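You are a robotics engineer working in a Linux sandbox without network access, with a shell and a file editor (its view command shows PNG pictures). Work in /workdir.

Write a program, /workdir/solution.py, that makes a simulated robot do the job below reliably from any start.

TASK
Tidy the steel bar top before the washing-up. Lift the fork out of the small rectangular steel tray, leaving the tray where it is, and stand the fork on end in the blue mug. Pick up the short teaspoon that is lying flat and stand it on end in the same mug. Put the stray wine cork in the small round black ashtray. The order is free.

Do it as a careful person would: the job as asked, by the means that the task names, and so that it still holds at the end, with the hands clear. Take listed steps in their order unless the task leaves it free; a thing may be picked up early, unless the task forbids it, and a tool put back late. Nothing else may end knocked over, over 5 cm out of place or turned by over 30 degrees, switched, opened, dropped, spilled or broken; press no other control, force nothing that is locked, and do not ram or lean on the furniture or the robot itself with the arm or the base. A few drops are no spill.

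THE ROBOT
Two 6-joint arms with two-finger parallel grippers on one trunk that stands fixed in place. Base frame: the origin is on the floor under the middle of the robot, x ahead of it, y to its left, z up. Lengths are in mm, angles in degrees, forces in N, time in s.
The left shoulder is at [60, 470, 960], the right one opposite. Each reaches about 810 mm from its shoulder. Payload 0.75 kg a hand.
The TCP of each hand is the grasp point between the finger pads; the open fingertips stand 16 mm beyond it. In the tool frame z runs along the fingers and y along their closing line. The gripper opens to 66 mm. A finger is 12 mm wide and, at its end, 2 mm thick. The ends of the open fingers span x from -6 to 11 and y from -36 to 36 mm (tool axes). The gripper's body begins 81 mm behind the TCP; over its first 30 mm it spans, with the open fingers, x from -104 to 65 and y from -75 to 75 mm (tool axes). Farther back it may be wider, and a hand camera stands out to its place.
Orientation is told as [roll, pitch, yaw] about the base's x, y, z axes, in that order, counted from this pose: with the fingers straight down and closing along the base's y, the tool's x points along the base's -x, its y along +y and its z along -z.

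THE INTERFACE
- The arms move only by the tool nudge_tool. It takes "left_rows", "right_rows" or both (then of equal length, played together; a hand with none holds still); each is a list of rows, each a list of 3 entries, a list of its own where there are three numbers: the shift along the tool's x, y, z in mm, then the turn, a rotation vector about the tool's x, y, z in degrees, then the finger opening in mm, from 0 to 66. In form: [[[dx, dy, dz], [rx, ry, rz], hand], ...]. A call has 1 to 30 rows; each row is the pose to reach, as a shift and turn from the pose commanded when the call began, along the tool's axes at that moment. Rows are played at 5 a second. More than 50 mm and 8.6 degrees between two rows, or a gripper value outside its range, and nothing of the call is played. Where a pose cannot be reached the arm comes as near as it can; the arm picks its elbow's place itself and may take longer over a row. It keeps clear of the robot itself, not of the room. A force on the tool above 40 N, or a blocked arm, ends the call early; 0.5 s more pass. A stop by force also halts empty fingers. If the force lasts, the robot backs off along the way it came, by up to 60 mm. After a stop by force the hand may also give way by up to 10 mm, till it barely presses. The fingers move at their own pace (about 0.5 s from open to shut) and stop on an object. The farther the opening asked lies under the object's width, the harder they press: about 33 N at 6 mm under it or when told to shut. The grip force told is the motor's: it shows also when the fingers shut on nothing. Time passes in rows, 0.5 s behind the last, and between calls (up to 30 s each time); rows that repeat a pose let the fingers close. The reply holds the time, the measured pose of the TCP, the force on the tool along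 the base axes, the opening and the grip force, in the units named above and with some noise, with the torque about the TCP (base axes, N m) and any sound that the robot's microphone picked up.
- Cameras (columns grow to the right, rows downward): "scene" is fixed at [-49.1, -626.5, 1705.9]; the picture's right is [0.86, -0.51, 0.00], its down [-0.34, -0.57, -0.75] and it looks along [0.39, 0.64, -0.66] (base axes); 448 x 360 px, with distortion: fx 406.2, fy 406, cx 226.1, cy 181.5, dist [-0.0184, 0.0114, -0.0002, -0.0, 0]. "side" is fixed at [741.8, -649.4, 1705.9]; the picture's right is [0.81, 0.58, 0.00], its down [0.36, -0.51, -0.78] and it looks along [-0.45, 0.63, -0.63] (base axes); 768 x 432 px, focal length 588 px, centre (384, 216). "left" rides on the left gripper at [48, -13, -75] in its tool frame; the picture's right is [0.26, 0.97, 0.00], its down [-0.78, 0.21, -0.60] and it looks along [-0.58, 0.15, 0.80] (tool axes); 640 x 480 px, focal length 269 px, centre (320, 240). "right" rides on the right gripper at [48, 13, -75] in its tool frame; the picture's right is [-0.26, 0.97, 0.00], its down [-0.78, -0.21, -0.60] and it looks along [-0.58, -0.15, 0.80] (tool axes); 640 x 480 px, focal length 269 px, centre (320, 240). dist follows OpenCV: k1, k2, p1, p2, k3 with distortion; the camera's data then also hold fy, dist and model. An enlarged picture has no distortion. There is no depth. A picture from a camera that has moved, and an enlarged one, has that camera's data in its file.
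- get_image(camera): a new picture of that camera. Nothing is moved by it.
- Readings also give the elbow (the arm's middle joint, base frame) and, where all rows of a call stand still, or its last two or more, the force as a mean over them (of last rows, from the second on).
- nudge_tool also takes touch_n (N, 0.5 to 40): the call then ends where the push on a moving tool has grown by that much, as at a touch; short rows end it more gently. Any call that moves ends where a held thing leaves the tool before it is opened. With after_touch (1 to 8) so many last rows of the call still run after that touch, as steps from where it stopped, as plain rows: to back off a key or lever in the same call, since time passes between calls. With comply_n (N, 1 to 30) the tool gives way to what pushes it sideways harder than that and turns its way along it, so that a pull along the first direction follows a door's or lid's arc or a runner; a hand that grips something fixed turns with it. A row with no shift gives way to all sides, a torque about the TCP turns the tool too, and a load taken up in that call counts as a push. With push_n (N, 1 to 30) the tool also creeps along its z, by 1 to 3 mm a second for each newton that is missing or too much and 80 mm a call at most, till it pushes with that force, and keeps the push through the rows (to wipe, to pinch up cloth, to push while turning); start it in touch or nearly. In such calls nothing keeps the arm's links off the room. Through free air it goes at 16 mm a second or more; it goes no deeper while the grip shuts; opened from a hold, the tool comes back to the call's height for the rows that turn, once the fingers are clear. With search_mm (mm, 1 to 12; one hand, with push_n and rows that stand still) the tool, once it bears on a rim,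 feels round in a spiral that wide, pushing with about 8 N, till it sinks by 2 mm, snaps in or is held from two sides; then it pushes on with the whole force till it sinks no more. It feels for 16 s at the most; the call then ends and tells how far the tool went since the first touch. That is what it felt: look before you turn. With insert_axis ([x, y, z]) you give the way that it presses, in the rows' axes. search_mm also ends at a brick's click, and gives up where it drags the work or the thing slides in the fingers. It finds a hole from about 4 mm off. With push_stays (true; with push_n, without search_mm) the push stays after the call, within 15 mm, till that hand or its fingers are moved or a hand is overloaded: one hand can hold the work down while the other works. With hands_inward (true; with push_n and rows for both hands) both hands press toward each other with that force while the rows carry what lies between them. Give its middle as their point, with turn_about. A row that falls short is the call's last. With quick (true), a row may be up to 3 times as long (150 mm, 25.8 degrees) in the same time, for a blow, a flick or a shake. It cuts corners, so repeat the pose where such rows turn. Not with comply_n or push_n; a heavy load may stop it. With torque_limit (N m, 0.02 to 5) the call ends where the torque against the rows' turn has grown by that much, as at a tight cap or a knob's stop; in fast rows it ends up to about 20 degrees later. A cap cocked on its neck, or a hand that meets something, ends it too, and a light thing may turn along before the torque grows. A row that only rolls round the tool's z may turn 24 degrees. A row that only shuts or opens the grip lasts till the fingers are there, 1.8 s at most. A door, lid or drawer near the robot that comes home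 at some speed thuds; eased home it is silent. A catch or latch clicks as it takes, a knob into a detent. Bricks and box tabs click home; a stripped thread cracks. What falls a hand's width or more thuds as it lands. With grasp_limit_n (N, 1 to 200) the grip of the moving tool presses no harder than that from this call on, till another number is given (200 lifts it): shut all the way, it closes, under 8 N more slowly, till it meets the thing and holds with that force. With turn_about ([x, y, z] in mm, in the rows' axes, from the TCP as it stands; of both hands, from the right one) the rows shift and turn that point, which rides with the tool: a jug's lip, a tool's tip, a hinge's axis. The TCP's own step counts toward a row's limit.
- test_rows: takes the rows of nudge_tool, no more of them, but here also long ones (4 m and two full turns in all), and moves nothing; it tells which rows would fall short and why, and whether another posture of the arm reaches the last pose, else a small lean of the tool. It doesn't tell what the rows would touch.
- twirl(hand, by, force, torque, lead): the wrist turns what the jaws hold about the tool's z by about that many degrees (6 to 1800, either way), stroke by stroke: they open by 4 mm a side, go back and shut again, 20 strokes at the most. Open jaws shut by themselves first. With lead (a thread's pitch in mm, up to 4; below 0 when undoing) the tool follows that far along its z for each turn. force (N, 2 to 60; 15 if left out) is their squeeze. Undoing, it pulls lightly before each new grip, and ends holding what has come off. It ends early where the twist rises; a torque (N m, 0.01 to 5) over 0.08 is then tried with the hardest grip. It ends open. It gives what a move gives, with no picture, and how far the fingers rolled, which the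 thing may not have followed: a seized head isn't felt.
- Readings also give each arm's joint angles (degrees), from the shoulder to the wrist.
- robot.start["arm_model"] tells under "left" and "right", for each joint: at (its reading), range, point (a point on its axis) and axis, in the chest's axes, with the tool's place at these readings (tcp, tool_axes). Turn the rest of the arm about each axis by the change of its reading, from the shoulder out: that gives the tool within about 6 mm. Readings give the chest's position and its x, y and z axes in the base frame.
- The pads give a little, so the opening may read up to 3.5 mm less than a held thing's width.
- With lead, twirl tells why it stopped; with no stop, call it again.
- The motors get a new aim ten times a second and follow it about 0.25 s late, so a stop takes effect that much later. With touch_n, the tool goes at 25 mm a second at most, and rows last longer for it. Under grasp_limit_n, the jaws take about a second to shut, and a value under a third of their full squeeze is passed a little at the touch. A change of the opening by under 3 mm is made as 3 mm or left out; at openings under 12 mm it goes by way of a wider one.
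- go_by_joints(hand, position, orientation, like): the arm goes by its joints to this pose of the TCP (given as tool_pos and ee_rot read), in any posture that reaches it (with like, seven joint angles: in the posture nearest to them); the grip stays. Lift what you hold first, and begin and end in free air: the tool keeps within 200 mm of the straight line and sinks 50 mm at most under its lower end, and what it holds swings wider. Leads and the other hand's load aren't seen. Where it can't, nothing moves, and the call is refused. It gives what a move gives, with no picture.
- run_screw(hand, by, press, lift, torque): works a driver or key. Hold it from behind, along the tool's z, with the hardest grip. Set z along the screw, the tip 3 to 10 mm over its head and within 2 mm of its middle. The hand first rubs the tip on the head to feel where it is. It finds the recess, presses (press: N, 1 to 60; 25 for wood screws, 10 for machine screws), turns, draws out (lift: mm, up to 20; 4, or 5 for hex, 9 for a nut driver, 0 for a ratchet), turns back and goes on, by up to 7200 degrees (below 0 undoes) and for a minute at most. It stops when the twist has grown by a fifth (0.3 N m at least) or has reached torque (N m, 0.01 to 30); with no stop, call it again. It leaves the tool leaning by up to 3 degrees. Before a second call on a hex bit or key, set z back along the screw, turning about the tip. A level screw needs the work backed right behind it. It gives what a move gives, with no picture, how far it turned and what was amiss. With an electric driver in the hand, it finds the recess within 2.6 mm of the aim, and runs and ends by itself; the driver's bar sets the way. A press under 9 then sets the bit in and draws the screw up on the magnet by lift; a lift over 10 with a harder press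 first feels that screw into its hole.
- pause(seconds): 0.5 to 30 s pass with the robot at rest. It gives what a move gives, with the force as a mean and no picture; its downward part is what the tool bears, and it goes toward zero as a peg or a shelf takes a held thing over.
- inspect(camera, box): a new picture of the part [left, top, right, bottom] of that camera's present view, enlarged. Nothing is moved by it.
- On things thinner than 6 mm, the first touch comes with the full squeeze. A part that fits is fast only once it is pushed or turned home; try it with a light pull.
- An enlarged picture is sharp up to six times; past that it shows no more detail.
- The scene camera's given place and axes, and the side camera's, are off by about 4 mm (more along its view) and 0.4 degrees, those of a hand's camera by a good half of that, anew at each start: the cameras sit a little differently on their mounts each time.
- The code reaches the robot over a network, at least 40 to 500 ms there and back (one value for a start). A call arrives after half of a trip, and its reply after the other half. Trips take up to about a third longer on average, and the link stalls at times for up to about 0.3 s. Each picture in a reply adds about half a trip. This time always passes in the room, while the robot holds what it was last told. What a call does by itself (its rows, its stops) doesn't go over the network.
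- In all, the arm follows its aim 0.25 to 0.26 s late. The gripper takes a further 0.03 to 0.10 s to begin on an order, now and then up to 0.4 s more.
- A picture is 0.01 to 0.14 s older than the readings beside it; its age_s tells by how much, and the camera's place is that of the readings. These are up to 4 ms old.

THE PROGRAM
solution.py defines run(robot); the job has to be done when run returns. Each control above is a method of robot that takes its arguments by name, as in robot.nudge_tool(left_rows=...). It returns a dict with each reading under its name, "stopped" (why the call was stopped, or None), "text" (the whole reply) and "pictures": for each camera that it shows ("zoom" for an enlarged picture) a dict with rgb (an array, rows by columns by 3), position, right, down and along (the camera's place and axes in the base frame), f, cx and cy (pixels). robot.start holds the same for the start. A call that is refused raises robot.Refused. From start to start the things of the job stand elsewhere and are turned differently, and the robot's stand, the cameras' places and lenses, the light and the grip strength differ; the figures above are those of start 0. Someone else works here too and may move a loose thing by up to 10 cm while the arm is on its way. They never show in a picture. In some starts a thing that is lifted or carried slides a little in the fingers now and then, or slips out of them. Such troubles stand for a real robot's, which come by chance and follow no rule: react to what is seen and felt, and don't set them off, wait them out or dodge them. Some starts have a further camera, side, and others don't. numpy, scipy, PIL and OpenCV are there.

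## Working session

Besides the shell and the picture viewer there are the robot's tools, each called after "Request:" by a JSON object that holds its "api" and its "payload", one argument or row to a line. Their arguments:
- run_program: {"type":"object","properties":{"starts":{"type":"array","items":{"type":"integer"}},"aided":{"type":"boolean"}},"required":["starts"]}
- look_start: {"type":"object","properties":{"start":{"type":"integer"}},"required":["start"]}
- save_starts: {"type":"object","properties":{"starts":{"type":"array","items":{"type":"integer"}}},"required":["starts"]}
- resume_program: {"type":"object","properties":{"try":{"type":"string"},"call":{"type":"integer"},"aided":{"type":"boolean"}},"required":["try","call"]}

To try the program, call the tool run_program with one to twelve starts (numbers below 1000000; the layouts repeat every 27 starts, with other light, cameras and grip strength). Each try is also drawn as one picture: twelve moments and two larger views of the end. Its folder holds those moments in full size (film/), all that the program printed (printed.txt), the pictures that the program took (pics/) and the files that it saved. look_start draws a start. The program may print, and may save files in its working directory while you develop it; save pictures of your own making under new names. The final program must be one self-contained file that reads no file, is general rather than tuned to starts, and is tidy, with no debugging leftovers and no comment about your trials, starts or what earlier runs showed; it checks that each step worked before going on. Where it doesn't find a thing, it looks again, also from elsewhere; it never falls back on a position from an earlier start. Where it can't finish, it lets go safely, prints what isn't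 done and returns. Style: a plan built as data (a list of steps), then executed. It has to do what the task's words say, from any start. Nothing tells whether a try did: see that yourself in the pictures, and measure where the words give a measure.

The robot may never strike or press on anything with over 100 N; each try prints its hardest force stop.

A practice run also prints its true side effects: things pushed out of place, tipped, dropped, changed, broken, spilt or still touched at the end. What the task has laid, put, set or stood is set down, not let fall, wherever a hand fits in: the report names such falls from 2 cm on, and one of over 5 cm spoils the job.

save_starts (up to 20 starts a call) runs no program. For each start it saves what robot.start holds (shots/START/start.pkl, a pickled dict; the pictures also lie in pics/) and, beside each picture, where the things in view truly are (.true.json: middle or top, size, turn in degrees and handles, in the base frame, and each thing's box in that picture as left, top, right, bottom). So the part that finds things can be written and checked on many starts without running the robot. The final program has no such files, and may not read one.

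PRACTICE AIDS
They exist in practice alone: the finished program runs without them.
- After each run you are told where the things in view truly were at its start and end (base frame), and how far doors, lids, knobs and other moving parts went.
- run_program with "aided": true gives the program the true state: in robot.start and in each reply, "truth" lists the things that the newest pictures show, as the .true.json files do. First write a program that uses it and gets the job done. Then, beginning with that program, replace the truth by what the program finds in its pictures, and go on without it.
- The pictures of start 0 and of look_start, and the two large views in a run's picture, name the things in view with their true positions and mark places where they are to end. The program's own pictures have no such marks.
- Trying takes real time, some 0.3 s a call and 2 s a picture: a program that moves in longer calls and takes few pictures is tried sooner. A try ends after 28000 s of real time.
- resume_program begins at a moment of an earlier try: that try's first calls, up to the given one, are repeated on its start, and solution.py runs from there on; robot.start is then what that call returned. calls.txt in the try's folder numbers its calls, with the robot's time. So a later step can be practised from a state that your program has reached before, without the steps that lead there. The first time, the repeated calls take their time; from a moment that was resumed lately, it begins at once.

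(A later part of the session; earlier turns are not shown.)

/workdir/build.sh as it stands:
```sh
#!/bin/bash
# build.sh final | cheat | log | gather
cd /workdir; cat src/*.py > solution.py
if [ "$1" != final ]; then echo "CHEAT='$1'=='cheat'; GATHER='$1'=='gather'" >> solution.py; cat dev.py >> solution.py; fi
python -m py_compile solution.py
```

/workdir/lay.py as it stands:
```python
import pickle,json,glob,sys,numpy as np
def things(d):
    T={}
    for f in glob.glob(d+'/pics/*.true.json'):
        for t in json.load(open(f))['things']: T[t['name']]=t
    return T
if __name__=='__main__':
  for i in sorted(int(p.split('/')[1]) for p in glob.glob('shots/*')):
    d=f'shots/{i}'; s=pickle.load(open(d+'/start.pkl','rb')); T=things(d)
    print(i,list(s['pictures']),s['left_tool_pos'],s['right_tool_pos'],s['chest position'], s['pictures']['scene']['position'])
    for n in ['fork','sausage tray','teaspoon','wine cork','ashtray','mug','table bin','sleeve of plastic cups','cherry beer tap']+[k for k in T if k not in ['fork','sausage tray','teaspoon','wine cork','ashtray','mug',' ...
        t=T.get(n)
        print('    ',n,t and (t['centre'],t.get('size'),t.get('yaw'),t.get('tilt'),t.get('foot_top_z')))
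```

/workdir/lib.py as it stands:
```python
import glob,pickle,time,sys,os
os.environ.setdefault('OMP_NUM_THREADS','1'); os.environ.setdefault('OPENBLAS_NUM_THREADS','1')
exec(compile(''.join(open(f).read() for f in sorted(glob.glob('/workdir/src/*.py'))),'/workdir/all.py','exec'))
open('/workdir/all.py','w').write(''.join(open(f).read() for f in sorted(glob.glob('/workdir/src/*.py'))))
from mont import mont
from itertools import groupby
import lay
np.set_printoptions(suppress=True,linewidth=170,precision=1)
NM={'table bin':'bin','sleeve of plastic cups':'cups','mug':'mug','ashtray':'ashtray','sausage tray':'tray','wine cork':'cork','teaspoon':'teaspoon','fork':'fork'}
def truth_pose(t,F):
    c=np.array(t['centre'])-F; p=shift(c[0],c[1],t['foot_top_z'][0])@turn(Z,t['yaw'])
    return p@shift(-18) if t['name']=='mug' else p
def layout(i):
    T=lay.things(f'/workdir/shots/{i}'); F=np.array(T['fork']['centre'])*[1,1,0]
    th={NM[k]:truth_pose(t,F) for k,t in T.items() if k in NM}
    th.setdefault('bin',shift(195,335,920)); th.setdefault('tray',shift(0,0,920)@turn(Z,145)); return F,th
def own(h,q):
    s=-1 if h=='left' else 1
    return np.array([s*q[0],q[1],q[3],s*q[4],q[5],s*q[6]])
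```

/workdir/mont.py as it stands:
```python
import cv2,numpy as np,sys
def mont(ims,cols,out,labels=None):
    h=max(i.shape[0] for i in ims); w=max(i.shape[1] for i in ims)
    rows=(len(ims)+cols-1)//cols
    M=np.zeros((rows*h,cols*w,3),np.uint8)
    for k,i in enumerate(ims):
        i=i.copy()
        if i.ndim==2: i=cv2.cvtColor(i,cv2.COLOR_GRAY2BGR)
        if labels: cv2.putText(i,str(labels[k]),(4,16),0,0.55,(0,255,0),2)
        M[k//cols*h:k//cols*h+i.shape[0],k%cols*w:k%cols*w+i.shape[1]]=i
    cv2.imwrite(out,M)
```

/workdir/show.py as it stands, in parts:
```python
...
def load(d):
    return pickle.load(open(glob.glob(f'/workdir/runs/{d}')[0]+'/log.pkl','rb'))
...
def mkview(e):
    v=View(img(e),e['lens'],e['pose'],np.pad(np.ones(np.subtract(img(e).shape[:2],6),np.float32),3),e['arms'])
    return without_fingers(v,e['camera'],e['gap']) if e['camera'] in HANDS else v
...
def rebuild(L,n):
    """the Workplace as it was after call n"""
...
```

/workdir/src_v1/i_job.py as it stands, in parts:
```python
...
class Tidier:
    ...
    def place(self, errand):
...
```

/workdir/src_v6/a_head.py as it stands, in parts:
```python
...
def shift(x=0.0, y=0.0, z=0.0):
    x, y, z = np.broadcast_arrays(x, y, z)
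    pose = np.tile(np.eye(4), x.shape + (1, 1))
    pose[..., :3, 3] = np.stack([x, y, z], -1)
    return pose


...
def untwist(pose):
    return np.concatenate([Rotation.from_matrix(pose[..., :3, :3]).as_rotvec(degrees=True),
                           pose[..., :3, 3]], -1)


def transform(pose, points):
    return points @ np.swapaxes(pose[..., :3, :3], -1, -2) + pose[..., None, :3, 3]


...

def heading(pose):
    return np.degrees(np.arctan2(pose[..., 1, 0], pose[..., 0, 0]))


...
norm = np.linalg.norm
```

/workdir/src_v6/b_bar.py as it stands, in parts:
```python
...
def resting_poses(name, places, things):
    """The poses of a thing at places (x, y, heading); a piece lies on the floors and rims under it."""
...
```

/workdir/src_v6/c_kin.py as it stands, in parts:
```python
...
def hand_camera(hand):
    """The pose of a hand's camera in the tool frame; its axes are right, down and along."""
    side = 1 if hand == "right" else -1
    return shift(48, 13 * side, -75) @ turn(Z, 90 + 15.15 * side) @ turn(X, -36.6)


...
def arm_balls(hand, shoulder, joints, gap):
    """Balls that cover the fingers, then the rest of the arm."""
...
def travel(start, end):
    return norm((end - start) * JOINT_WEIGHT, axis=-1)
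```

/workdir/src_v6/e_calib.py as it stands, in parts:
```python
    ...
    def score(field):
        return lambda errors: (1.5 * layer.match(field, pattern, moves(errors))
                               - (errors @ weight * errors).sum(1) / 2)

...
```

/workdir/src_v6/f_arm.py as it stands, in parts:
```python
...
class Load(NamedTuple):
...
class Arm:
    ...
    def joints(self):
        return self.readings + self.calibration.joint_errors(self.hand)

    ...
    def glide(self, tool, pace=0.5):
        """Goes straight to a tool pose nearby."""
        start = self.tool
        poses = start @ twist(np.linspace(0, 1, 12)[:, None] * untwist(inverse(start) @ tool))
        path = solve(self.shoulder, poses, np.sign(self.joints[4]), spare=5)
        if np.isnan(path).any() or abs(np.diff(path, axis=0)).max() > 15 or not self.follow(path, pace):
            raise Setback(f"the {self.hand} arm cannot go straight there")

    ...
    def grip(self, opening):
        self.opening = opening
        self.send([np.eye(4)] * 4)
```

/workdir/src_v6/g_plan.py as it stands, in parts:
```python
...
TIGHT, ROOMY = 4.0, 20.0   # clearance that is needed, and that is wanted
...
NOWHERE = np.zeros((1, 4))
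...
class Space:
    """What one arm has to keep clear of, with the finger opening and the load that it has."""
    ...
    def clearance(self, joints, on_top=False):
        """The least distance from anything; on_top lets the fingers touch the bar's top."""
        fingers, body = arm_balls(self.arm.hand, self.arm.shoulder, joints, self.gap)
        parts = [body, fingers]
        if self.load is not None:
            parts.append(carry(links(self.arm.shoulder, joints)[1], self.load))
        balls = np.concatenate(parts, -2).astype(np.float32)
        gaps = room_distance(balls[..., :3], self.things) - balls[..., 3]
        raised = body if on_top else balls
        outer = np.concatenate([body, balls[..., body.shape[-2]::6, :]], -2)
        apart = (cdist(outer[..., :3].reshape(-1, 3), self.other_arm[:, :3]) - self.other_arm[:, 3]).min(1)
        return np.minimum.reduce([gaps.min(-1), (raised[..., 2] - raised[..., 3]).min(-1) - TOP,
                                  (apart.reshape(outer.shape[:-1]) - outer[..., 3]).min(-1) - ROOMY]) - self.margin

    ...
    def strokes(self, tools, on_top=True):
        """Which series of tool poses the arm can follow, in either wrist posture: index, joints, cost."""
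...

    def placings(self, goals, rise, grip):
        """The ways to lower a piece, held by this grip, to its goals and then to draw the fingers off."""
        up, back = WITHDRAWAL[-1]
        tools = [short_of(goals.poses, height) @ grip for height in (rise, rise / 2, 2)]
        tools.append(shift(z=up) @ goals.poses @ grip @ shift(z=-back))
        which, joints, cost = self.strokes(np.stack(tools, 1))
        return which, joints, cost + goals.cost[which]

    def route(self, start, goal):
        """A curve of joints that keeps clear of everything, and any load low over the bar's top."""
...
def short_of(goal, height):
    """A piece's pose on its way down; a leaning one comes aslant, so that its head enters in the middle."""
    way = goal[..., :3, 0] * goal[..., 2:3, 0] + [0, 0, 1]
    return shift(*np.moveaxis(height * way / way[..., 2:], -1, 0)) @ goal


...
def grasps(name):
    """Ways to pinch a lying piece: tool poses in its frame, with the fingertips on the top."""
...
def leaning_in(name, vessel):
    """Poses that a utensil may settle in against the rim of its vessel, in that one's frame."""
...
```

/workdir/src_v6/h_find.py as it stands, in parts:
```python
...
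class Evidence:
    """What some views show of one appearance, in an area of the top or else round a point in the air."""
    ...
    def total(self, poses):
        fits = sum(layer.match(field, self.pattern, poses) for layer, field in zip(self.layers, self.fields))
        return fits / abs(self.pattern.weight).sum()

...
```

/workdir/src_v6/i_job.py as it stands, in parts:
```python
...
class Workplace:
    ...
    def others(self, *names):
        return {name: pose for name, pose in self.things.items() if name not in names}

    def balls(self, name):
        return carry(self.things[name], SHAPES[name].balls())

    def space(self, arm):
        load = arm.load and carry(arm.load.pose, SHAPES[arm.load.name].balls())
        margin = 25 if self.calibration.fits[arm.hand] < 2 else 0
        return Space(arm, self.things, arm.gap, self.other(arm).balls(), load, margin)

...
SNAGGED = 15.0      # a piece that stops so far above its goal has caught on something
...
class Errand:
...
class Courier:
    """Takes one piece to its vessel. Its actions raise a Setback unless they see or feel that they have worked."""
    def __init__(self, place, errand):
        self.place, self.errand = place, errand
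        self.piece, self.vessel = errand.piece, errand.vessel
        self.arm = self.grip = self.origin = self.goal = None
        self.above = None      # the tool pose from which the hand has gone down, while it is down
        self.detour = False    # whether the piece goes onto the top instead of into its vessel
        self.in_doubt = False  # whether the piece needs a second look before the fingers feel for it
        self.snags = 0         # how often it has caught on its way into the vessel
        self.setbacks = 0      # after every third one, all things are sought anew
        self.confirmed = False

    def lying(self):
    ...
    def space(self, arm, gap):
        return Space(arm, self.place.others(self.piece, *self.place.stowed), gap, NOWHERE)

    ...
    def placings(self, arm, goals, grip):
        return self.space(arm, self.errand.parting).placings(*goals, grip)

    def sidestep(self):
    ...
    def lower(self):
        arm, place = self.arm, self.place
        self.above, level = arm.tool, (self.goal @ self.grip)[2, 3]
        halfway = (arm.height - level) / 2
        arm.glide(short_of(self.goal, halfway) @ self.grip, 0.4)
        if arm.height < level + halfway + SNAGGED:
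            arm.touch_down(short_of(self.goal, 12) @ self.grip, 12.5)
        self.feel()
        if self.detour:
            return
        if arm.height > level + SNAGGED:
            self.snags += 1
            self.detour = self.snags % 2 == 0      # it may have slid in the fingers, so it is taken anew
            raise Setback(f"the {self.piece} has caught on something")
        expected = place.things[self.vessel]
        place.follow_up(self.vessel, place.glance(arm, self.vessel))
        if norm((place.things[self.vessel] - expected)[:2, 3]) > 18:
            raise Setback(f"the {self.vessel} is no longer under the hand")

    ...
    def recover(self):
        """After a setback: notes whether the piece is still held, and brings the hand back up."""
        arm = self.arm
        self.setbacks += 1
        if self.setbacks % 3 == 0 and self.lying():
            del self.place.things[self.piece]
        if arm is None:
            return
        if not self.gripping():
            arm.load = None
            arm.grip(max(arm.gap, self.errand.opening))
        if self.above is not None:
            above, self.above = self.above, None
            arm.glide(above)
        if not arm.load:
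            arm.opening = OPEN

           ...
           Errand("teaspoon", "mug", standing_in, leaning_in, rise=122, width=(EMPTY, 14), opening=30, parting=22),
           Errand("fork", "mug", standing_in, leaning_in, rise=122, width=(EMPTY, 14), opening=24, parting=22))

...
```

```bash
cd /workdir && cat src/d_view.py
```

```text
# ---------------------------------------------------------------------------- pictures

STEP = 1.5      # between the cells of a picture laid flat


@dataclass
class View:
    """A picture with its camera's lens and pose, and with what the robot itself hides in it."""
    rgb: np.ndarray
    lens: np.ndarray
    pose: np.ndarray
    free: np.ndarray    # 1 at the pixels that the camera's own fingers leave free
    arms: np.ndarray    # balls

    def pixels(self, points):
        ray = transform(inverse(self.pose), points) @ self.lens.T
        depth = ray[..., 2:]
        return np.where(depth > 10, ray[..., :2] / np.maximum(depth, 10), -99).astype(np.float32)

    def sample(self, image, points):
        return look_up(image, self.pixels(points))

    def sees(self, points, blockers):
        eye = self.pose[..., None, :3, 3]
        balls = np.vstack([self.arms, blockers])
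        sight, offset = np.float32(points - eye), np.float32(balls[:, :3] - eye)
        ahead = sight @ np.swapaxes(offset, -1, -2)
        length = (sight ** 2).sum(-1)[..., None]
        part = np.clip(ahead / length, 0, 1)
        miss = (offset ** 2).sum(-1)[..., None, :] - part * (2 * ahead - part * length)
        return (self.sample(self.free, points) > 0.99) & (miss > balls[:, 3] ** 2).all(-1)


def look_up(image, pixels):
    values = cv2.remap(image, pixels.reshape(-1, pixels.shape[-2], 2), None, cv2.INTER_LINEAR)
    return values.reshape(pixels.shape[:-1] + image.shape[2:])


def blur(image, sigma):
    return cv2.GaussianBlur(image, (0, 0), sigma)


def onto_plane(eye, points, z):
    """Where the lines of sight through the points meet a level plane."""
    sight = points - eye
    return eye[:2] + sight[..., :2] * (z - eye[2]) / np.minimum(sight[..., 2:], -1)


def plane_facing(view, point):
    """The pose of a plane through a point, square to the line of sight."""
    x, y, z = view.pose[:3, 3] - point
    return shift(*point) @ turn(Z, np.degrees(np.arctan2(y, x))) @ turn(Y, np.degrees(np.arctan2(np.hypot(x, y), z)))


def told_pose(picture):
    pose = shift(*picture["position"])
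    pose[:3, :3] = np.transpose([picture["right"], picture["down"], picture["along"]])
    return pose


def make_view(picture, pose, arms):
    lens = np.array([[picture["f"], 0, picture["cx"] - 0.5],
                     [0, picture.get("fy", picture["f"]), picture["cy"] - 0.5], [0, 0, 1]])
    rgb = cv2.undistort(picture["rgb"], lens, np.array(picture.get("dist", [0.0] * 5)))
    free = np.pad(np.ones(np.subtract(rgb.shape[:2], 6), np.float32), 3)
    return View(rgb, lens, pose, free, arms)


def without_fingers(view, hand, gap):
    """The view of a hand's camera, with its own fingers marked."""
    on_tool = replace(view, pose=hand_camera(hand))
    free = np.pad(np.ones(np.subtract(view.free.shape, 6), np.float32), 3)
    for side in (-1, 1):
        hull = cv2.convexHull(on_tool.pixels(finger_corners(gap, side)).astype(np.int32))
        cv2.fillConvexPoly(free, hull, 0)
        cv2.polylines(free, [hull], True, 0, 14)
    return replace(view, free=free)


@dataclass
class Pattern:
    """Points by which a thing is known, the way they run, and their weights for the cues edge, tint and busy."""
    points: np.ndarray
    along: np.ndarray
    weight: np.ndarray

    def __getitem__(self, which):
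        return Pattern(self.points[which], self.along[which], self.weight[which])


def pattern_of(lines):
    """The pattern made of lines of points, each given with its weights."""
    parts = [(points, np.gradient(points, axis=0), np.tile(weight, (len(points), 1))) for points, weight in lines]
    return Pattern(*(np.float32(np.concatenate(part)) for part in zip(*parts)))


def straight(start, end, step):
    return np.linspace(start, end, max(2, round(norm(np.subtract(end, start)) / step)))


class Layer:
    """A view laid onto the xy plane of a pose: a field of edge directions, of a tint and of how busy it is."""

    def __init__(self, view, area, plane, blockers, tint=(0, 0, 0), surround=15):
        self.into, self.corner = inverse(plane), np.min(area, 1)
        self.eye = (self.into @ view.pose)[:3, 3]
        x, y = (np.arange(low, high, STEP) for low, high in area)
        points = np.stack(np.broadcast_arrays(x[:, None], y, 0), -1)
        steep = norm(points[..., :2] - self.eye[:2], axis=-1) < 2.2 * self.eye[2]
        points = transform(plane, points)
        seen = view.sees(points[2::4, 2::4], blockers).astype(np.float32)
        seen = cv2.erode(cv2.resize(seen, (len(y), len(x))), np.ones((3, 3))) > 0.99
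        self.seen = np.float32(seen & steep)
        pixels_per_step = STEP * view.lens[0, 0] / max(1.3 * self.eye[2], 100)
        colour = view.sample(blur(np.float32(view.rgb), max(0.6, pixels_per_step / 2)), points)
        grey = blur(np.log(colour.mean(-1) + 40), 0.6)
        slope = (cv2.Sobel(grey, cv2.CV_32F, 0, 1) + 1j * cv2.Sobel(grey, cv2.CV_32F, 1, 0)) / 8
        edges = -slope ** 2 / (abs(slope) * (abs(slope) + 0.03) + 1e-9)
        tinted = self.excess(np.log(colour + 20) @ np.float32(tint), surround)
        self.field = np.float32(np.dstack([self.excess(edges.real, 10), self.excess(edges.imag, 10),
                                           tinted / (abs(tinted) + 0.2), self.excess(abs(edges), surround)]))

    def excess(self, image, surround):
        """What an image has over its surroundings, where it is seen."""
        mean = blur(image * self.seen, surround / STEP) / (blur(self.seen, surround / STEP) + 1e-3)
        return (image - mean) * self.seen

    def cells(self, points):
        return np.float32((onto_plane(self.eye, transform(self.into, points), 0) - self.corner)[..., ::-1] / STEP)

    def cues(self, field, pattern, poses):
        """The three cues at each point of a pattern, for each of its poses; foreshortened parts count less."""
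        cells = self.cells(transform(poses, pattern.points))
        y, x = np.moveaxis(self.cells(transform(poses, pattern.points + pattern.along)) - cells, -1, 0)
        values = look_up(field, cells)
        values[..., 1] = (values[..., 0] * (x * x - y * y) + values[..., 1] * 2 * x * y) / (x * x + y * y + 1e-6)
        return values[..., 1:] * np.minimum(1.3 * STEP * np.hypot(x, y) / norm(pattern.along, axis=1), 1)[..., None]

    def match(self, field, pattern, poses):
        return np.tensordot(self.cues(field, pattern, poses), pattern.weight)


def climb(score, best, spread, rounds, count=120):
    """Seeks the highest score near a first guess, by ever narrower random trials."""
    random = np.random.default_rng(0)
    for _ in range(rounds):
        trials = random.multivariate_normal(best, spread, count)
        trials[0] = best
        steps = trials[np.argsort(-score(trials))[:count // 6]] - best
        best, spread = best + steps.mean(0), 0.7 * steps.T @ steps / len(steps) + 0.2 * spread
    return score(best[None])[0], best


def slopes(function, at):
    """The derivatives of a function by each of its arguments, along the last axis."""
    return np.stack([(function(at + step) - function(at - step)) / 0.02 for step in 0.01 * np.eye(len(at))], -1)
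```

```bash
cd /workdir && cat > t60.py <<'E'
from show import *
poses=leaning_in('teaspoon','mug'); out=[]
for d in sorted(glob.glob('runs/0[12]*/log.pkl')):
    L=pickle.load(open(d,'rb'))
    for e in L.get('insides',[]):
        if e['name']!='teaspoon': continue
        try: views=[mkview(L['views'][n]) for n in e['views']]
        except Exception as x: print(d,x); continue
        ves=e['vessel']; E=Evidence(INSIDE['teaspoon'],views,e['things'],point=ves[:3,3]+[0,0,105])
        t=E.total(ves@poses); k=t.argmax(); p=ves@poses[k]; end=transform(p,np.array([[-70.,0,2]]))[0]-ves[:3,3]
        ts,tm=e['truth']['teaspoon'],e['truth']['mug']; c=np.array(ts['centre'])-truth_pose(tm,np.zeros(3))[:3,3]
        mid=transform(p,np.array([[0.,0,7]]))[0]-ves[:3,3]
        per=[]
        for v in views:
            E1=Evidence(INSIDE['teaspoon'],[v],e['things'],point=ves[:3,3]+[0,0,105]); per.append(E1.score(p))
        print(d[5:16],len(views),'score %.2f'%E.score(p),np.round(np.array(per)*100),'end',end,'mid',mid[:2],'true mid',c[:2],'yaw',ts['yaw'],ts['tilt'],'head %.0f'%heading(p),'err %.0f'%norm(mid[:2]-c[:2]))
E
python t60.py
```

```text
010_start19 3 score 0.16 [13. 12. 10.] end [ 44.3 -21.8 119.4] mid [ -0.4 -16.6] true mid [ 18. -11.] yaw 155.0 68 head 173 err 19
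011_start18 3 score 0.21 [27.  9.  8.] end [ 47.6   5.  131.5] mid [19.3  2. ] true mid [21.3  1.3] yaw -174.0 68 head -174 err 2
011_start19 3 score 0.15 [24.  5.  4.] end [ 30.2 -32.6 138.9] mid [ 20.1 -16.2] true mid [ 17. -18.] yaw 141.0 71 head 122 err 4
011_start20 3 score 0.13 [12. 10.  6.] end [ 45.1  13.3 121.6] mid [12.  -3.5] true mid [21.4  9.4] yaw -147.0 72 head -153 err 16
011_start21 3 score 0.16 [24.  5.  7.] end [ 42.6 -21.9 131.5] mid [17.3 -8.9] true mid [ 18. -14.] yaw 160.0 69 head 153 err 5
011_start22 3 score 0.15 [18. 10.  6.] end [ 48.2  10.9 119.4] mid [ 10.1 -13.1] true mid [22.   0.8] yaw -169.0 67 head -148 err 18
011_start23 3 score 0.22 [39. -2. 12.] end [ 41.8   6.1 141.7] mid [27.4  4. ] true mid [26.  4.] yaw -164.0 74 head -172 err 1
011_start24 3 score 0.13 [23.  3.  3.] end [ 44.  -14.6 135.5] mid [ 20.3 -11.4] true mid [21. -9.] yaw 158.0 69 head 172 err 2
011_start25 3 score 0.19 [24.  8.  0.] end [ 48.1  -2.  126.8] mid [15.3 -0.6] true mid [23. -1.] yaw 178.0 68 head 178 err 8
011_start26 3 score 0.18 [30.  0. 10.] end [ 45.  -15.2 131.5] mid [ 16.9 -11.1] true mid [17.  -7.6] yaw 166.0 66 head 172 err 3
012_start19 3 score 0.16 [25.  5.  5.] end [ 34.7 -31.2 135.5] mid [ 16.9 -15.2] true mid [ 18. -16.] yaw 139.0 70 head 138 err 1
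012_start22 3 score 0.15 [25.  3.  7.] end [ 42.3  13.5 138.9] mid [25.5  4.3] true mid [21.   4.8] yaw -163.0 67 head -151 err 4
012_start23 3 score 0.22 [24.  9. 16.] end [ 41.3  22.  126.8] mid [19.6 -2.7] true mid [25.  8.] yaw -141.0 72 head -131 err 12
012_start26 3 score 0.17 [28.  1.  9.] end [ 45.2 -10.2 135.5] mid [21.3 -9.3] true mid [20.  -5.6] yaw 164.0 68 head 178 err 4
012_start27 3 score 0.13 [ 5. 10. 15.] end [-28.2 -36.7 135.5] mid [-17.4 -15.4] true mid [-15.1 -18.1] yaw 51.0 115 head 63 err 4
012_start28 3 score 0.23 [34.  4.  0.] end [ 42.1 -20.1 135.5] mid [20.5 -9.8] true mid [ 23.9 -11.1] yaw 151.0 73 head 155 err 4
013_start29 3 score 0.17 [26. 10.  3.] end [ 25.9  39.8 131.5] mid [14.9 13.6] true mid [14. 16.] yaw -122.0 68 head -113 err 3
013_start30 3 score 0.21 [23.  4. 20.] end [ 40.9 -17.4 138.9] mid [ 22.1 -13.4] true mid [21.8 -8.8] yaw 147.0 71 head 168 err 5
013_start31 3 score 0.18 [31.  0. 10.] end [ 38.7 -28.2 131.5] mid [ 15.7 -11.5] true mid [ 20. -13.] yaw 146.0 70 head 144 err 5
013_start32 3 score 0.15 [22.  4.  0.] end [ 38.4  25.4 121.6] mid [16.8 -4.8] true mid [23.4 15.7] yaw -161.0 77 head -126 err 22
013_start33 3 score 0.18 [23.  6. 11.] end [ 47.4   8.9 126.8] mid [15.1  2.8] true mid [21.3  3.6] yaw -172.0 70 head -169 err 6
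013_start34 3 score 0.23 [19.  3. 29.] end [ 39.6 -26.2 131.5] mid [ 13.5 -15. ] true mid [ 15. -14.] yaw 147.0 67 head 157 err 2
013_start35 3 score 0.21 [32.  8.  7.] end [ 46.8  -8.4 131.5] mid [20.1  1.6] true mid [23.8 -1.4] yaw 162.0 71 head 159 err 5
013_start36 3 score 0.08 [12.  3.  2.] end [ 35.3  36.2 119.4] mid [-1.1  9.7] true mid [16.3 17. ] yaw -131.0 71 head -144 err 19
013_start36 4 score 0.11 [ 6. 22. -0.  3.] end [ 24.5  36.  138.9] mid [20.5 17.2] true mid [16.3 17. ] yaw -131.0 71 head -102 err 4
013_start36 5 score 0.16 [ 5. 23. 21. -0.  3.] end [ 24.9  37.9 135.5] mid [19.9 14.5] true mid [16.3 17. ] yaw -131.0 71 head -102 err 4
013_start37 3 score 0.26 [31.  3. 24.] end [ 44.1 -15.1 135.5] mid [21.5 -7.4] true mid [23. -8.] yaw 163.0 71 head 161 err 2
013_start38 3 score 0.14 [ 8. 14.  9.] end [ 43.5  14.7 120.5] mid [ 16.6 -16.5] true mid [24.   6.6] yaw -170.0 73 head -131 err 24
013_start39 3 score 0.22 [28.  0.  8.] end [ 45.5  -8.6 135.5] mid [23.3  0.1] true mid [21.9 -3.9] yaw 171.0 69 head 159 err 4
013_start40 3 score 0.27 [26.  4. 31.] end [ 45.8  -7.  135.5] mid [21.9 -7.8] true mid [24.  -4.3] yaw 169.0 70 head -178 err 4
014_start23 3 score 0.20 [18. 13. 15.] end [ 39.9  22.9 121.6] mid [16.5 -5.9] true mid [23.  8.] yaw -143.0 73 head -129 err 15
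014_start26 3 score 0.18 [30.  1.  9.] end [ 45.3  -9.7 135.5] mid [21.4 -9.1] true mid [19.  -5.6] yaw 165.0 67 head 178 err 4
014_start27 3 score 0.19 [33.  2.  8.] end [ 40.4  23.3 135.5] mid [19.7 11.3] true mid [20.9 10.9] yaw -147.0 71 head -150 err 1
014_start28 3 score 0.29 [37. 10.  0.] end [ 26.6 -36.  138.9] mid [ 15.2 -20.5] true mid [ 15.9 -18.1] yaw 117.0 71 head 126 err 2
014_start32 3 score 0.20 [26.  1. 17.] end [ 39.5  20.9 138.9] mid [22.5 11.9] true mid [19.4 12.7] yaw -155.0 69 head -152 err 3
014_start34 3 score 0.19 [23.  4. 15.] end [ 33.4 -30.7 135.5] mid [22.9 -9.2] true mid [ 18. -16.] yaw 143.0 70 head 116 err 8
014_start35 3 score 0.16 [ 3.  6. 27.] end [-47.3   7.4 131.5] mid [-19.2   3. ] true mid [-18.9   5.8] yaw -3.0 119 head -9 err 3
014_start40 3 score 0.25 [22.  3. 32.] end [ 47.3  -7.5 131.5] mid [19.2 -3. ] true mid [22. -4.] yaw 173.0 68 head 171 err 3
016_start44 3 score 0.07 [-0.  8.  8.] end [ 44.  -18.9 131.5] mid [17.8 -7.7] true mid [19.6 17.7] yaw -150.0 74 head 157 err 25
016_start44 4 score 0.07 [10.  5.  2.  2.] end [ 32.2  23.8 141.7] mid [17.8 23.6] true mid [19.6 17.7] yaw -150.0 74 head -179 err 6
016_start44 5 score 0.11 [10.  4. 20.  1.  2.] end [ 35.4  34.4 119.4] mid [15.5 -5.9] true mid [19.6 17.7] yaw -150.0 74 head -116 err 24
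016_start50 3 score 0.10 [ 9.  2. 12.] end [ 42.5  21.1 119.4] mid [ 17.2 -16.2] true mid [ 8. -2.] yaw 21.0 95 head -124 err 17
016_start50 4 score 0.09 [ 7.  4.  2. 11.] end [ 43.5  18.9 119.4] mid [ 16.4 -17. ] true mid [ 8. -2.] yaw 21.0 95 head -127 err 17
016_start50 5 score 0.08 [ 7.  5.  1.  3. 10.] end [ 43.5  18.9 119.4] mid [ 16.4 -17. ] true mid [ 8. -2.] yaw 21.0 95 head -127 err 17
016_start51 3 score 0.20 [24. 14.  8.] end [ 45.7 -14.2 131.5] mid [18.5 -5.8] true mid [23. -6.] yaw 163.0 70 head 163 err 4
018_start53 3 score 0.20 [28.  3. 15.] end [ 45.6  -8.  135.5] mid [21.7 -8.3] true mid [20.  -2.6] yaw 162.0 67 head -179 err 6
018_start63 3 score 0.16 [ 5.  8. 22.] end [ 22.2  42.4 126.8] mid [12.4 11. ] true mid [12.3 20. ] yaw -119.0 72 head -107 err 9
022_start77 3 score 0.18 [21.  8. 10.] end [ 23.7  39.4 121.6] mid [17.3  2.9] true mid [16. 20.] yaw -120.0 72 head -100 err 17
022_start83 3 score 0.19 [26.  5.  0.] end [ 26.4  38.5 135.5] mid [12.9 18.8] true mid [14. 17.] yaw -123.0 68 head -124 err 2
022_start88 3 score 0.20 [24.  4. 17.] end [ 38.7 -25.5 135.5] mid [21.5 -8.9] true mid [ 21. -11.] yaw 149.0 70 head 136 err 2
027_start91 3 score 0.10 [ 3. 17.  2.] end [-20.3  42.  135.5] mid [-9.9 20.5] true mid [5. 0.] yaw -19.0 95 head -64 err 25
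027_start91 4 score 0.07 [ 4.  0. 13.  4.] end [ 46.2 -17.4 119.4] mid [  1.2 -16.5] true mid [5. 0.] yaw -19.0 95 head 179 err 17
027_start91 5 score 0.08 [ 4.  0.  5. 17. -1.] end [-20.3  42.  135.5] mid [-9.9 20.5] true mid [5. 0.] yaw -19.0 95 head -64 err 25
```

```bash
cd /workdir && cat > solution.py <<'E'
def run(robot):
    s=robot.start
    for k in ('right_tool_pos','right_ee_rot','right_finger_gap','right_joint angles','left_joint angles'): print(k,s[k])
    b=robot.get_image(camera='side')
    for t in b['truth']:
        if t['name'] in('fork','teaspoon','mug'): print(t['name'],t['centre'],t['yaw'],t.get('tilt'),t['foot_top_z'])
E
```

```text
(no output)
```

Request:
{"api": "resume_program", "payload": {
  "try": "026_start91",
  "call": 219,
  "aided": true
}}

```text
start 91: the program ran to its end; ended at 459 s after 1 calls; force stops 0; side effects: fork is still touched; picture: runs/029_start91/film.png
truly, at the start (base frame, mm): fork middle [470.0, -180.0, 935.0], turned 178.0 degrees; mug middle [587.0, -10.0, 968.0], turned 0.0 degrees; teaspoon middle [425.0, -3.0, 927.0], turned 166.0 degrees; wine cork middle [364.0, 140.0, 931.0], turned -104.0 degrees; ashtray middle [486.0, 199.0, 934.0], turned 70.0 degrees; cherry beer tap middle [520.0, 275.0, 1275.0], turned to -0.0 degrees (shut 0.0, open 50.0); dark beer tap middle [520.0, 385.0, 1275.0], turned to 0.0 degrees (shut 0.0, open 50.0); sink spout middle [652.0, -552.0, 1035.0], turned to -26.0 degrees (shut -42.0, open 42.0); sleeve of plastic cups middle [575.0, 300.0, 1020.0], turned 0.0 degrees; sausage tray middle [470.0, -180.0, 932.0], turned 145.0 degrees
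truly, at the end (base frame, mm): fork middle [476.0, -177.0, 983.0], turned 177.0 degrees; mug middle [587.0, -10.0, 968.0], turned 0.0 degrees; teaspoon middle [550.0, -14.0, 987.0], turned -16.0 degrees; wine cork middle [480.0, 203.0, 939.0], turned -73.0 degrees; ashtray middle [482.0, 198.0, 934.0], turned 70.0 degrees; sausage tray middle [471.0, -175.0, 932.0], turned 146.0 degrees; dark beer tap middle [520.0, 385.0, 1275.0], turned to 0.0 degrees (shut 0.0, open 50.0); white beer tap middle [520.0, 585.0, 1275.0], turned to -0.0 degrees (shut 0.0, open 50.0); cherry beer tap middle [520.0, 275.0, 1275.0], turned to -0.0 degrees (shut 0.0, open 50.0); long spoon middle [804.0, 17.0, 994.0], turned 0.0 degrees; table bin middle [665.0, 155.0, 1005.0], turned 0.0 degrees; long spoon middle [830.0, 7.0, 994.0], turned 0.0 degrees; sleeve of plastic cups middle [575.0, 300.0, 1020.0], turned 0.0 degrees; highball glass middle [823.0, 25.0, 978.0], turned -155.0 degrees; long spoon middle [816.0, 43.0, 994.0], turned 0.0 degrees; long spoon middle [842.0, 33.0, 994.0], turned 0.0 degrees
truly, parts that move: cherry beer tap turns from 0 (shut) to 50 (open) degrees: -0 at the start, -0 to -0 on the way, -0 at the end; dark beer tap turns from 0 (shut) to 50 (open) degrees: 0 at the start, 0 to 0 on the way, 0 at the end; sink spout turns from -42 (shut) to 42 (open) degrees: -26 at the start, -26 to -26 on the way, -26 at the end; white beer tap turns from 0 (shut) to 50 (open) degrees: -0 at the start, -0 to -0 on the way, -0 at the end; spray bottle trigger turns from 0 (shut) to 20 (open) degrees: -0 at the start, -0 to -0 on the way, -0 at the end
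right_tool_pos [514.4, -176.8, 993.4]
right_ee_rot [2.6, 9.8, 174.6]
right_finger_gap 8.8
right_joint angles [35.9, 35.0, 0.0, 51.5, -8.5, 87.8, -138.6]
left_joint angles [-0.6, -25.5, 0.0, 90.7, -0.1, 105.4, 2.3]
fork [476.0, -177.0, 983.0] 177.0 5 [963.0, 1003.0]
mug [587.0, -10.0, 968.0] 0.0 0 [920.0, 1015.0]
teaspoon [550.0, -14.0, 987.0] -16.0 122 [924.0, 1050.0]
```

```bash
cd /workdir && ./build.sh final && cat > t61.py <<'E'
from show import *
L=load('027_start91')
n=[i for i,c in enumerate(L['calls']) if c['phase']=='take fork'][-1]+1
W=rebuild(L,n); F=W.calibration.state[:2]
print({k:(v[:3,3],heading(v)) for k,v in W.things.items()})
arm=W.arms['right']; print('run 27 joints',arm.readings,'load',arm.load[1])
arm.readings=own('right',[35.9, 35.0, 0.0, 51.5, -8.5, 87.8, -138.6]); arm.gap=8.8
W.arms['left'].readings=own('left',[-0.6, -25.5, 0.0, 90.7, -0.1, 105.4, 2.3])
tool=arm.tool; print(tool)
W.stowed={'cork','teaspoon'}; W.things.pop('fork',None)
g=grasps('fork'); fork=resting_poses('fork',np.array([[476-468,-177+181,177.]]),W.things)[0]
d=untwist(inverse(fork@g.poses@shift(z=-HOVER))@tool); k=(norm(d[:,:3],axis=1)*2+norm(d[:,3:],axis=1)).argmin(); print('grip',k,d[k],g.cost[k])
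C=Courier(W,ERRANDS[2]); C.arm=arm; C.grip=g.poses[k]; arm.load=Load('fork',inverse(C.grip)); C.origin=fork; C.snags=2
goals=C.goals(False); which,joints,cost=C.placings(arm,goals,C.grip)
tot=cost+travel(arm.joints,joints[:,0])/10; S=W.space(arm)
print('start',arm.joints,S.clearance(arm.joints))
for k in np.argsort(tot)[:10]:
    t0=time.time()
    try: r=S.route(arm.joints,joints[k,0]); res='ok %.1f'%S.clearance(r).min()
    except Setback as e: res='FAIL'
    print(which[k],'%.1f'%tot[k],joints[k,0],'clear %.1f'%S.clearance(joints[k,0]),res,'%.1fs'%(time.time()-t0))
E
python t61.py
```

```text
{'cork': (array([  9.7, 385.3, 928. ]), np.float64(84.49364017163605)), 'teaspoon': (array([109.2, 169.3, 996. ]), np.float64(161.8281637332189)), 'mug': (array([101.1, 172. , 920. ]), np.float64(1.6186548221779278)), 'ashtray': (array([ 12.1, 381.4, 920. ]), np.float64(-3.7891565165005594)), 'tray': (array([  0.5,   1.4, 920. ]), np.float64(145.37336142301717))}
run 27 joints [  36.2   32.    56.9   -8.    85.3 -138.4] load [[ -1.   -0.    0.1 -42.4]
 [  0.    1.    0.    0. ]
 [ -0.1  -0.   -1.   10.9]
 [  0.    0.    0.    1. ]]
[[  1.   -0.    0.1  44.1]
 [ -0.   -1.   -0.    5.4]
 [  0.1   0.   -1.  995. ]
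 [  0.    0.    0.    1. ]]
grip 32 [-0.4 -0.  -0.2  3.1 -3.3  0.6] 0.4444444444444444
start [  35.    34.6   51.6   -5.2   87.7 -142.3] 31.778425216674805
12 10.1 [ 50.3  34.4  53.6 -86.4  28.7 -94.1] clear -3.5 FAIL 5.5s
12 15.2 [ 50.3  34.4  53.6  93.6 -28.7  85.9] clear -3.5 ok -5.8 3.6s
6 17.8 [  54.5   35.4   56.9 -104.    44.   -78.3] clear -2.0 ok -2.0 3.6s
7 22.5 [ 53.1  39.9  43.9 -83.   41.8 -99.3] clear -5.4 ok -7.1 5.4s
6 23.1 [ 54.5  35.4  56.9  76.  -44.  101.7] clear -2.0 ok -3.2 3.5s
7 28.6 [ 53.1  39.9  43.9  97.  -41.8  80.7] clear -5.4 ok -6.5 1.8s
11 31.5 [  51.4   30.4   65.5 -114.7   32.7  -65.9] clear -1.1 ok -1.1 1.8s
11 35.6 [ 51.4  30.4  65.5  65.3 -32.7 114.1] clear -1.1 ok -1.1 5.2s
37 37.9 [33.7 38.1 47.2 84.  38.2 97.6] clear 0.5 ok 0.5 5.4s
37 37.9 [ 33.7  38.1  47.2 -96.  -38.2 -82.4] clear 0.5 ok 0.5 1.8s
```

```bash
cd /workdir && python - <<'E'
import re
def sub(f,a,b):
    s=open(f).read(); assert s.count(a)==1,(f,a,s.count(a)); open(f,'w').write(s.replace(a,b))
sub('src/a_head.py','''def heading(pose):''','''def least_gap(balls, others):
    """The least distance of each set of balls from some other balls."""
    apart = (cdist(balls[..., :3].reshape(-1, 3), others[:, :3]) - others[:, 3]).min(1)
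    return (apart.reshape(balls.shape[:-1]) - balls[..., 3]).min(-1)


def heading(pose):''')
sub('src/g_plan.py','''        apart = (cdist(outer[..., :3].reshape(-1, 3), self.other_arm[:, :3]) - self.other_arm[:, 3]).min(1)
''','')
sub('src/g_plan.py','''(apart.reshape(outer.shape[:-1]) - outer[..., 3]).min(-1) - ROOMY]) - self.margin''','''least_gap(outer, self.other_arm) - ROOMY]) - self.margin''')
sub('src/g_plan.py','''    def placings(self, goals, rise, grip):
        """The ways to lower a piece, held by this grip, to its goals and then to draw the fingers off."""''','''    def placings(self, goals, rise, grip, shunned):
        """The ways to lower a piece by this grip and to draw the fingers off; it costs to reach into shunned balls."""''')
sub('src/g_plan.py','''        return which, joints, cost + goals.cost[which]
''','''        body = arm_balls(self.arm.hand, self.arm.shoulder, joints[:, 2], self.gap)[1]
        return which, joints, cost + goals.cost[which] + 2 * np.maximum(-least_gap(body, shunned), 0)
''')
sub('src/d_view.py','''    random = np.random.default_rng(0)
''','')
sub('src/d_view.py','random.multivariate_normal','RANDOM.multivariate_normal')
sub('src/d_view.py','''STEP = 1.5      # between the cells of a picture laid flat
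''','''STEP = 1.5      # between the cells of a picture laid flat
RANDOM = np.random.default_rng(0)
''')
sub('src/i_job.py','''        return self.space(arm, self.errand.parting).placings(*goals, grip)
''','''        shunned = np.vstack([self.shunned, *map(self.place.balls, self.place.stowed)])
        return self.space(arm, self.errand.parting).placings(*goals, grip, shunned)
''')
sub('src/i_job.py','''        self.setbacks = 0      # after every third one, all things are sought anew
''','''        self.shunned = NOWHERE  # the places that the hand's camera was bound for when a placing failed
        self.setbacks = 0      # after every third one, all things are sought anew
''')
sub('src/i_job.py','''        halfway = (arm.height - level) / 2
        arm.glide(short_of(self.goal, halfway) @ self.grip, 0.4)
        if arm.height < level + halfway + SNAGGED:''','''        midway = min((arm.height - level) / 2, 60)
        arm.glide(short_of(self.goal, midway) @ self.grip, 0.4)
        if arm.height < level + midway + SNAGGED:''')
sub('src/i_job.py','''            arm.grip(max(arm.gap, self.errand.opening))
''','''            arm.grip(max(arm.gap, self.errand.opening))
        elif self.goal is not None:
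            camera = self.goal @ self.grip @ hand_camera(arm.hand)
            self.shunned = np.vstack([self.shunned, [*camera[:3, 3], 15]])
''')
sub('src/i_job.py','''Errand("fork", "mug", standing_in, leaning_in, rise=122''','''Errand("fork", "mug", standing_in, leaning_in, rise=150''')
sub('src/i_job.py','''        self.above = None      # the tool pose from which the hand has gone down, while it is down
        self.detour = False    # whether the piece goes onto the top instead of into its vessel
        self.in_doubt = False  # whether the piece needs a second look before the fingers feel for it
        self.snags = 0         # how often it has caught on its way into the vessel
        self.shunned = NOWHERE  # the places that the hand's camera was bound for when a placing failed
        self.setbacks = 0      # after every third one, all things are sought anew
''','''        self.above = None       # the tool pose from which the hand has gone down, while it is down
        self.detour = False     # whether the piece goes onto the top instead of into its vessel
        self.in_doubt = False   # whether the piece needs a second look before the fingers feel for it
        self.snags = 0          # how often it has caught on its way into the vessel
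        self.shunned = NOWHERE  # the places that the hand's camera was bound for when a placing failed
        self.setbacks = 0       # after every third one, all things are sought anew
''')
E
sed -i 's/for k in np.argsort(tot)\[:10\]/for k in np.argsort(tot)[:5]/' t61.py
cat >> t61.py <<'E'
print('--- with true (backward) spoon')
P=W.things['mug']@leaning_in('teaspoon','mug'); e=transform(P,np.array([[-70.,0,2],[0,0,7]])); off=W.things['mug'][:3,3]-[569,-10,920]
W.things['teaspoon']=P[norm(e-off-[[514,-4,1048],[550,-14,987]],axis=-1).sum(1).argmin()]; print(transform(W.things['teaspoon'],np.array([[-70.,0,2]]))-off)
for it in range(4):
    goals=C.goals(False); which,joints,cost=C.placings(arm,goals,C.grip); tot=cost+travel(arm.joints,joints[:,0])/10; k=tot.argmin()
    body=arm_balls('right',arm.shoulder,joints[k,2],22)[1]
    print('spin',which[k]//5*10,'lean',(-10,0,8,16,22)[which[k]%5],'%.1f'%tot[k],'gap to spoon %.0f'%least_gap(body,W.balls('teaspoon')),len(which))
    C.shunned=np.vstack([C.shunned,[*(goals[0].poses[which[k]]@C.grip@hand_camera('right'))[:3,3],15]])
E
python t61.py | tail -12; nproc
```

```text
start [  35.    34.6   51.6   -5.2   87.7 -142.3] 31.778425216674805
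6 21.0 [ 54.5  35.5  51.4 -98.4  42.9 -86. ] clear 10.7 ok 10.7 2.0s
6 26.5 [ 54.5  35.5  51.4  81.6 -42.9  94. ] clear 10.7 ok 10.7 2.1s
11 31.1 [  51.4   30.    60.8 -107.    30.9  -74.9] clear 10.6 ok 10.6 4.0s
11 35.4 [ 51.4  30.   60.8  73.  -30.9 105.1] clear 10.6 ok 10.6 5.9s
1 148.0 [ 56.9  44.7  34.8 -92.4  54.6 -97.3] clear 10.8 ok 10.8 2.0s
--- with true (backward) spoon
[[ 521.5   -7.5 1051.5]]
spin 20 lean 0 18.1 gap to spoon 14 4
spin 10 lean 0 77.1 gap to spoon 10 4
spin 20 lean 0 92.1 gap to spoon 14 4
spin 20 lean 0 92.1 gap to spoon 14 4
2
```

```bash
cd /workdir && cat > t62.py <<'E'
exec(open('t61.py').read().split("goals=C.goals")[0])
gl=C.goals(False)[0]; sp=C.space(arm,22)
for rise in (122,135,150):
  for n in (3,4):
    tools=[short_of(gl.poses,h)@C.grip for h in np.linspace(rise,2,n)]+[shift(z=32)@gl.poses@C.grip@shift(z=-42)]
    w,j,c=sp.strokes(np.stack(tools,1)); c=c+gl.cost[w]; o=np.argsort(c)
    print(rise,n,[(int(w[k]//5*10),(-10,0,8,16,22)[w[k]%5],round(c[k])) for k in o[::2]][:12])
E
python t62.py | tail -6
```

```text
122 3 [(20, 8, 4), (10, 0, 11), (10, 8, 17), (20, 0, 24), (70, 8, 29), (0, 0, 32)]
122 4 [(20, 8, 4), (10, 0, 11), (10, 8, 17), (20, 0, 24), (60, 8, 26), (70, 8, 29), (0, 0, 32), (60, 16, 71), (20, 16, 117)]
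135 3 [(10, 0, 12), (20, 0, 24), (70, 8, 37), (10, 8, 46), (0, 0, 60)]
135 4 [(20, 8, 7), (10, 0, 12), (20, 0, 24), (60, 8, 28), (70, 8, 37), (10, 8, 46), (0, 0, 60)]
150 3 [(10, 0, 15), (20, 0, 24), (0, 0, 142)]
150 4 [(20, 8, 14), (10, 0, 15), (20, 0, 24), (60, 8, 33), (70, 8, 84), (0, 0, 142)]
```

```bash
cd /workdir && python - <<'E'
def sub(f,a,b):
    s=open(f).read(); assert s.count(a)==1,(f,a,s.count(a)); open(f,'w').write(s.replace(a,b))
sub('src/g_plan.py','for height in (rise, rise / 2, 2)]','for height in np.linspace(rise, 2, 4)]')
sub('src/g_plan.py','joints[:, 2], self.gap)[1]','joints[:, -2], self.gap)[1]')
sub('src/i_job.py','rise=150','rise=140')
E
sed -i 's/joints\[k,2\],22/joints[k,-2],22/' t61.py; python t61.py | tail -11; timeout 560 python dry.py 0 27
```

```text
12 14.9 [  50.2   35.1   49.   -79.3   29.2 -102.2] clear 2.9 FAIL 5.8s
6 19.2 [  54.5   35.3   53.5 -100.5   43.3  -83.1] clear 6.2 ok 6.2 3.8s
12 20.4 [ 50.2  35.1  49.  100.7 -29.2  77.8] clear 2.9 ok 2.9 1.7s
6 24.6 [ 54.5  35.3  53.5  79.5 -43.3  96.9] clear 6.2 ok 6.2 1.9s
11 31.3 [  51.4   30.1   62.5 -109.9   31.5  -71.5] clear 6.0 FAIL 5.8s
--- with true (backward) spoon
[[ 521.5   -7.5 1051.5]]
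spin 20 lean 0 18.1 gap to spoon 14 10
spin 60 lean 8 44.2 gap to spoon 31 10
spin 10 lean 0 73.3 gap to spoon 10 10
spin 30 lean 0 82.5 gap to spoon 20 10
0 cl  tl* 90 tr 0 fr 0 rows 720 minc 18 hi 243 flips 2 32s 
1 cl  tl 0 fr* 90 fl 0 rows 707 minc 8 hi 243 flips 0 16s 
2 cl  tr 8 fr 8 rows 637 minc 19 hi 240 flips 0 17s 
3 cl  tr 0 fr 8 rows 589 minc 17 hi 240 flips 0 20s 
4 cl  tl 0 fr 8 rows 731 minc 20 hi 240 flips 2 17s 
5 cl  tr 8 fr 0 rows 616 minc 21 hi 243 flips 0 14s 
6 cl  tr 0 fr 0 rows 657 minc 18 hi 243 flips 4 13s 
7 cl  tl 8 fr 0 rows 590 minc 11 hi 243 flips 0 16s 
8 cl  tl 0 fr* 90 fl 0 rows 750 minc 11 hi 243 flips 0 30s 
9 cl  tr 0 fr 0 rows 612 minc 19 hi 243 flips 4 13s 
10 cl  tl* 90 tl 8 fr 8 rows 705 minc 13 hi 240 flips 0 28s 
11 cl  tr 8 fr 0 rows 586 minc 14 hi 243 flips 2 15s 
12 cl  tr 0 fr 8 rows 587 minc 11 hi 240 flips 0 18s 
13 cl  tr 8 fr 8 rows 629 minc 17 hi 240 flips 0 20s 
14 cl  tr* 90 tr 8 fr 0 rows 696 minc 11 hi 243 flips 2 19s 
15 cl  tr 8 fr 8 rows 688 minc 13 hi 240 flips 0 15s 
16 cl  tr 0 fr 0 rows 604 minc 16 hi 243 flips 4 17s 
17 cl  tl* 90 tr 0 fr 8 rows 746 minc 16 hi 240 flips 2 23s 
18 cl  tr 8 fr 0 rows 568 minc 17 hi 243 flips 0 12s 
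19 cl  tl 0 fr 0 rows 590 minc 14 hi 243 flips 2 14s 
20 cl  tr 0 fr 0 rows 597 minc 16 hi 243 flips 4 18s 
21 cl  tl 8 fr 8 rows 654 minc 9 hi 240 flips 2 19s 
22 cl  tr 8 fr 0 rows 589 minc 22 hi 243 flips 2 17s 
23 cl  tl* 90 tr 0 fr 8 rows 703 minc 19 hi 240 flips 0 30s 
24 cl  tl* 90 tl 8 fr 0 rows 709 minc 22 hi 243 flips 0 28s 
25 cl  tr 0 fr 8 rows 557 minc 18 hi 240 flips 2 13s 
26 cl  tl* 90 tl 8 fr 0 rows 741 minc 18 hi 243 flips 4 27s 
```

```bash
cd /workdir && cat > t63.py <<'E'
exec(open('t61.py').read().split("for k in np.argsort(tot)")[0])
import lib
oc=Space.clearance
def cl(s,j,**k):
    r=oc(s,j,**k)
    if j.shape==(80,6): print('  ',np.round(r[:3]),'min %.1f at %d'%(r.min(),r.argmin()),np.round(r[-14:]))
    return r
Space.clearance=cl
for k in np.argsort(tot)[[0,4]]:
    try: r=S.route(arm.joints,joints[k,0]); print('ok')
    except Setback as e: print('FAIL')
E
python t63.py | tail -11
```

```text
grip 32 [-0.4 -0.  -0.2  3.1 -3.3  0.6] 0.4444444444444444
start [  35.    34.6   51.6   -5.2   87.7 -142.3] 31.778425216674805
   [32. 33. 34.] min -5.2 at 75 [12. 12.  9.  6.  3.  2. -1. -3. -4. -5. -5. -3. -0.  3.]
   [32. 33. 33.] min -3.1 at 78 [57. 58. 61. 65. 70. 66. 56. 45. 35. 27. 24.  9. -3.  3.]
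   [32. 32. 32.] min -3.4 at 78 [40. 41. 45. 50. 57. 49. 39. 30. 22. 18. 18.  6. -3.  3.]
   [32. 32. 33.] min -4.3 at 78 [40. 42. 45. 50. 57. 54. 44. 33. 24. 19. 19.  6. -4.  3.]
FAIL
   [32. 33. 33.] min -0.6 at 76 [22. 23. 20. 16. 13. 10.  7.  4.  1. -0. -1.  1.  3.  6.]
   [32. 31. 33.] min -0.1 at 78 [43. 46. 52. 58. 65. 55. 45. 35. 28. 24. 21.  9. -0.  6.]
   [32. 34. 39.] min 6.0 at 79 [45. 45. 44. 43. 42. 40. 37. 33. 29. 26. 26. 23. 14.  6.]
ok
```

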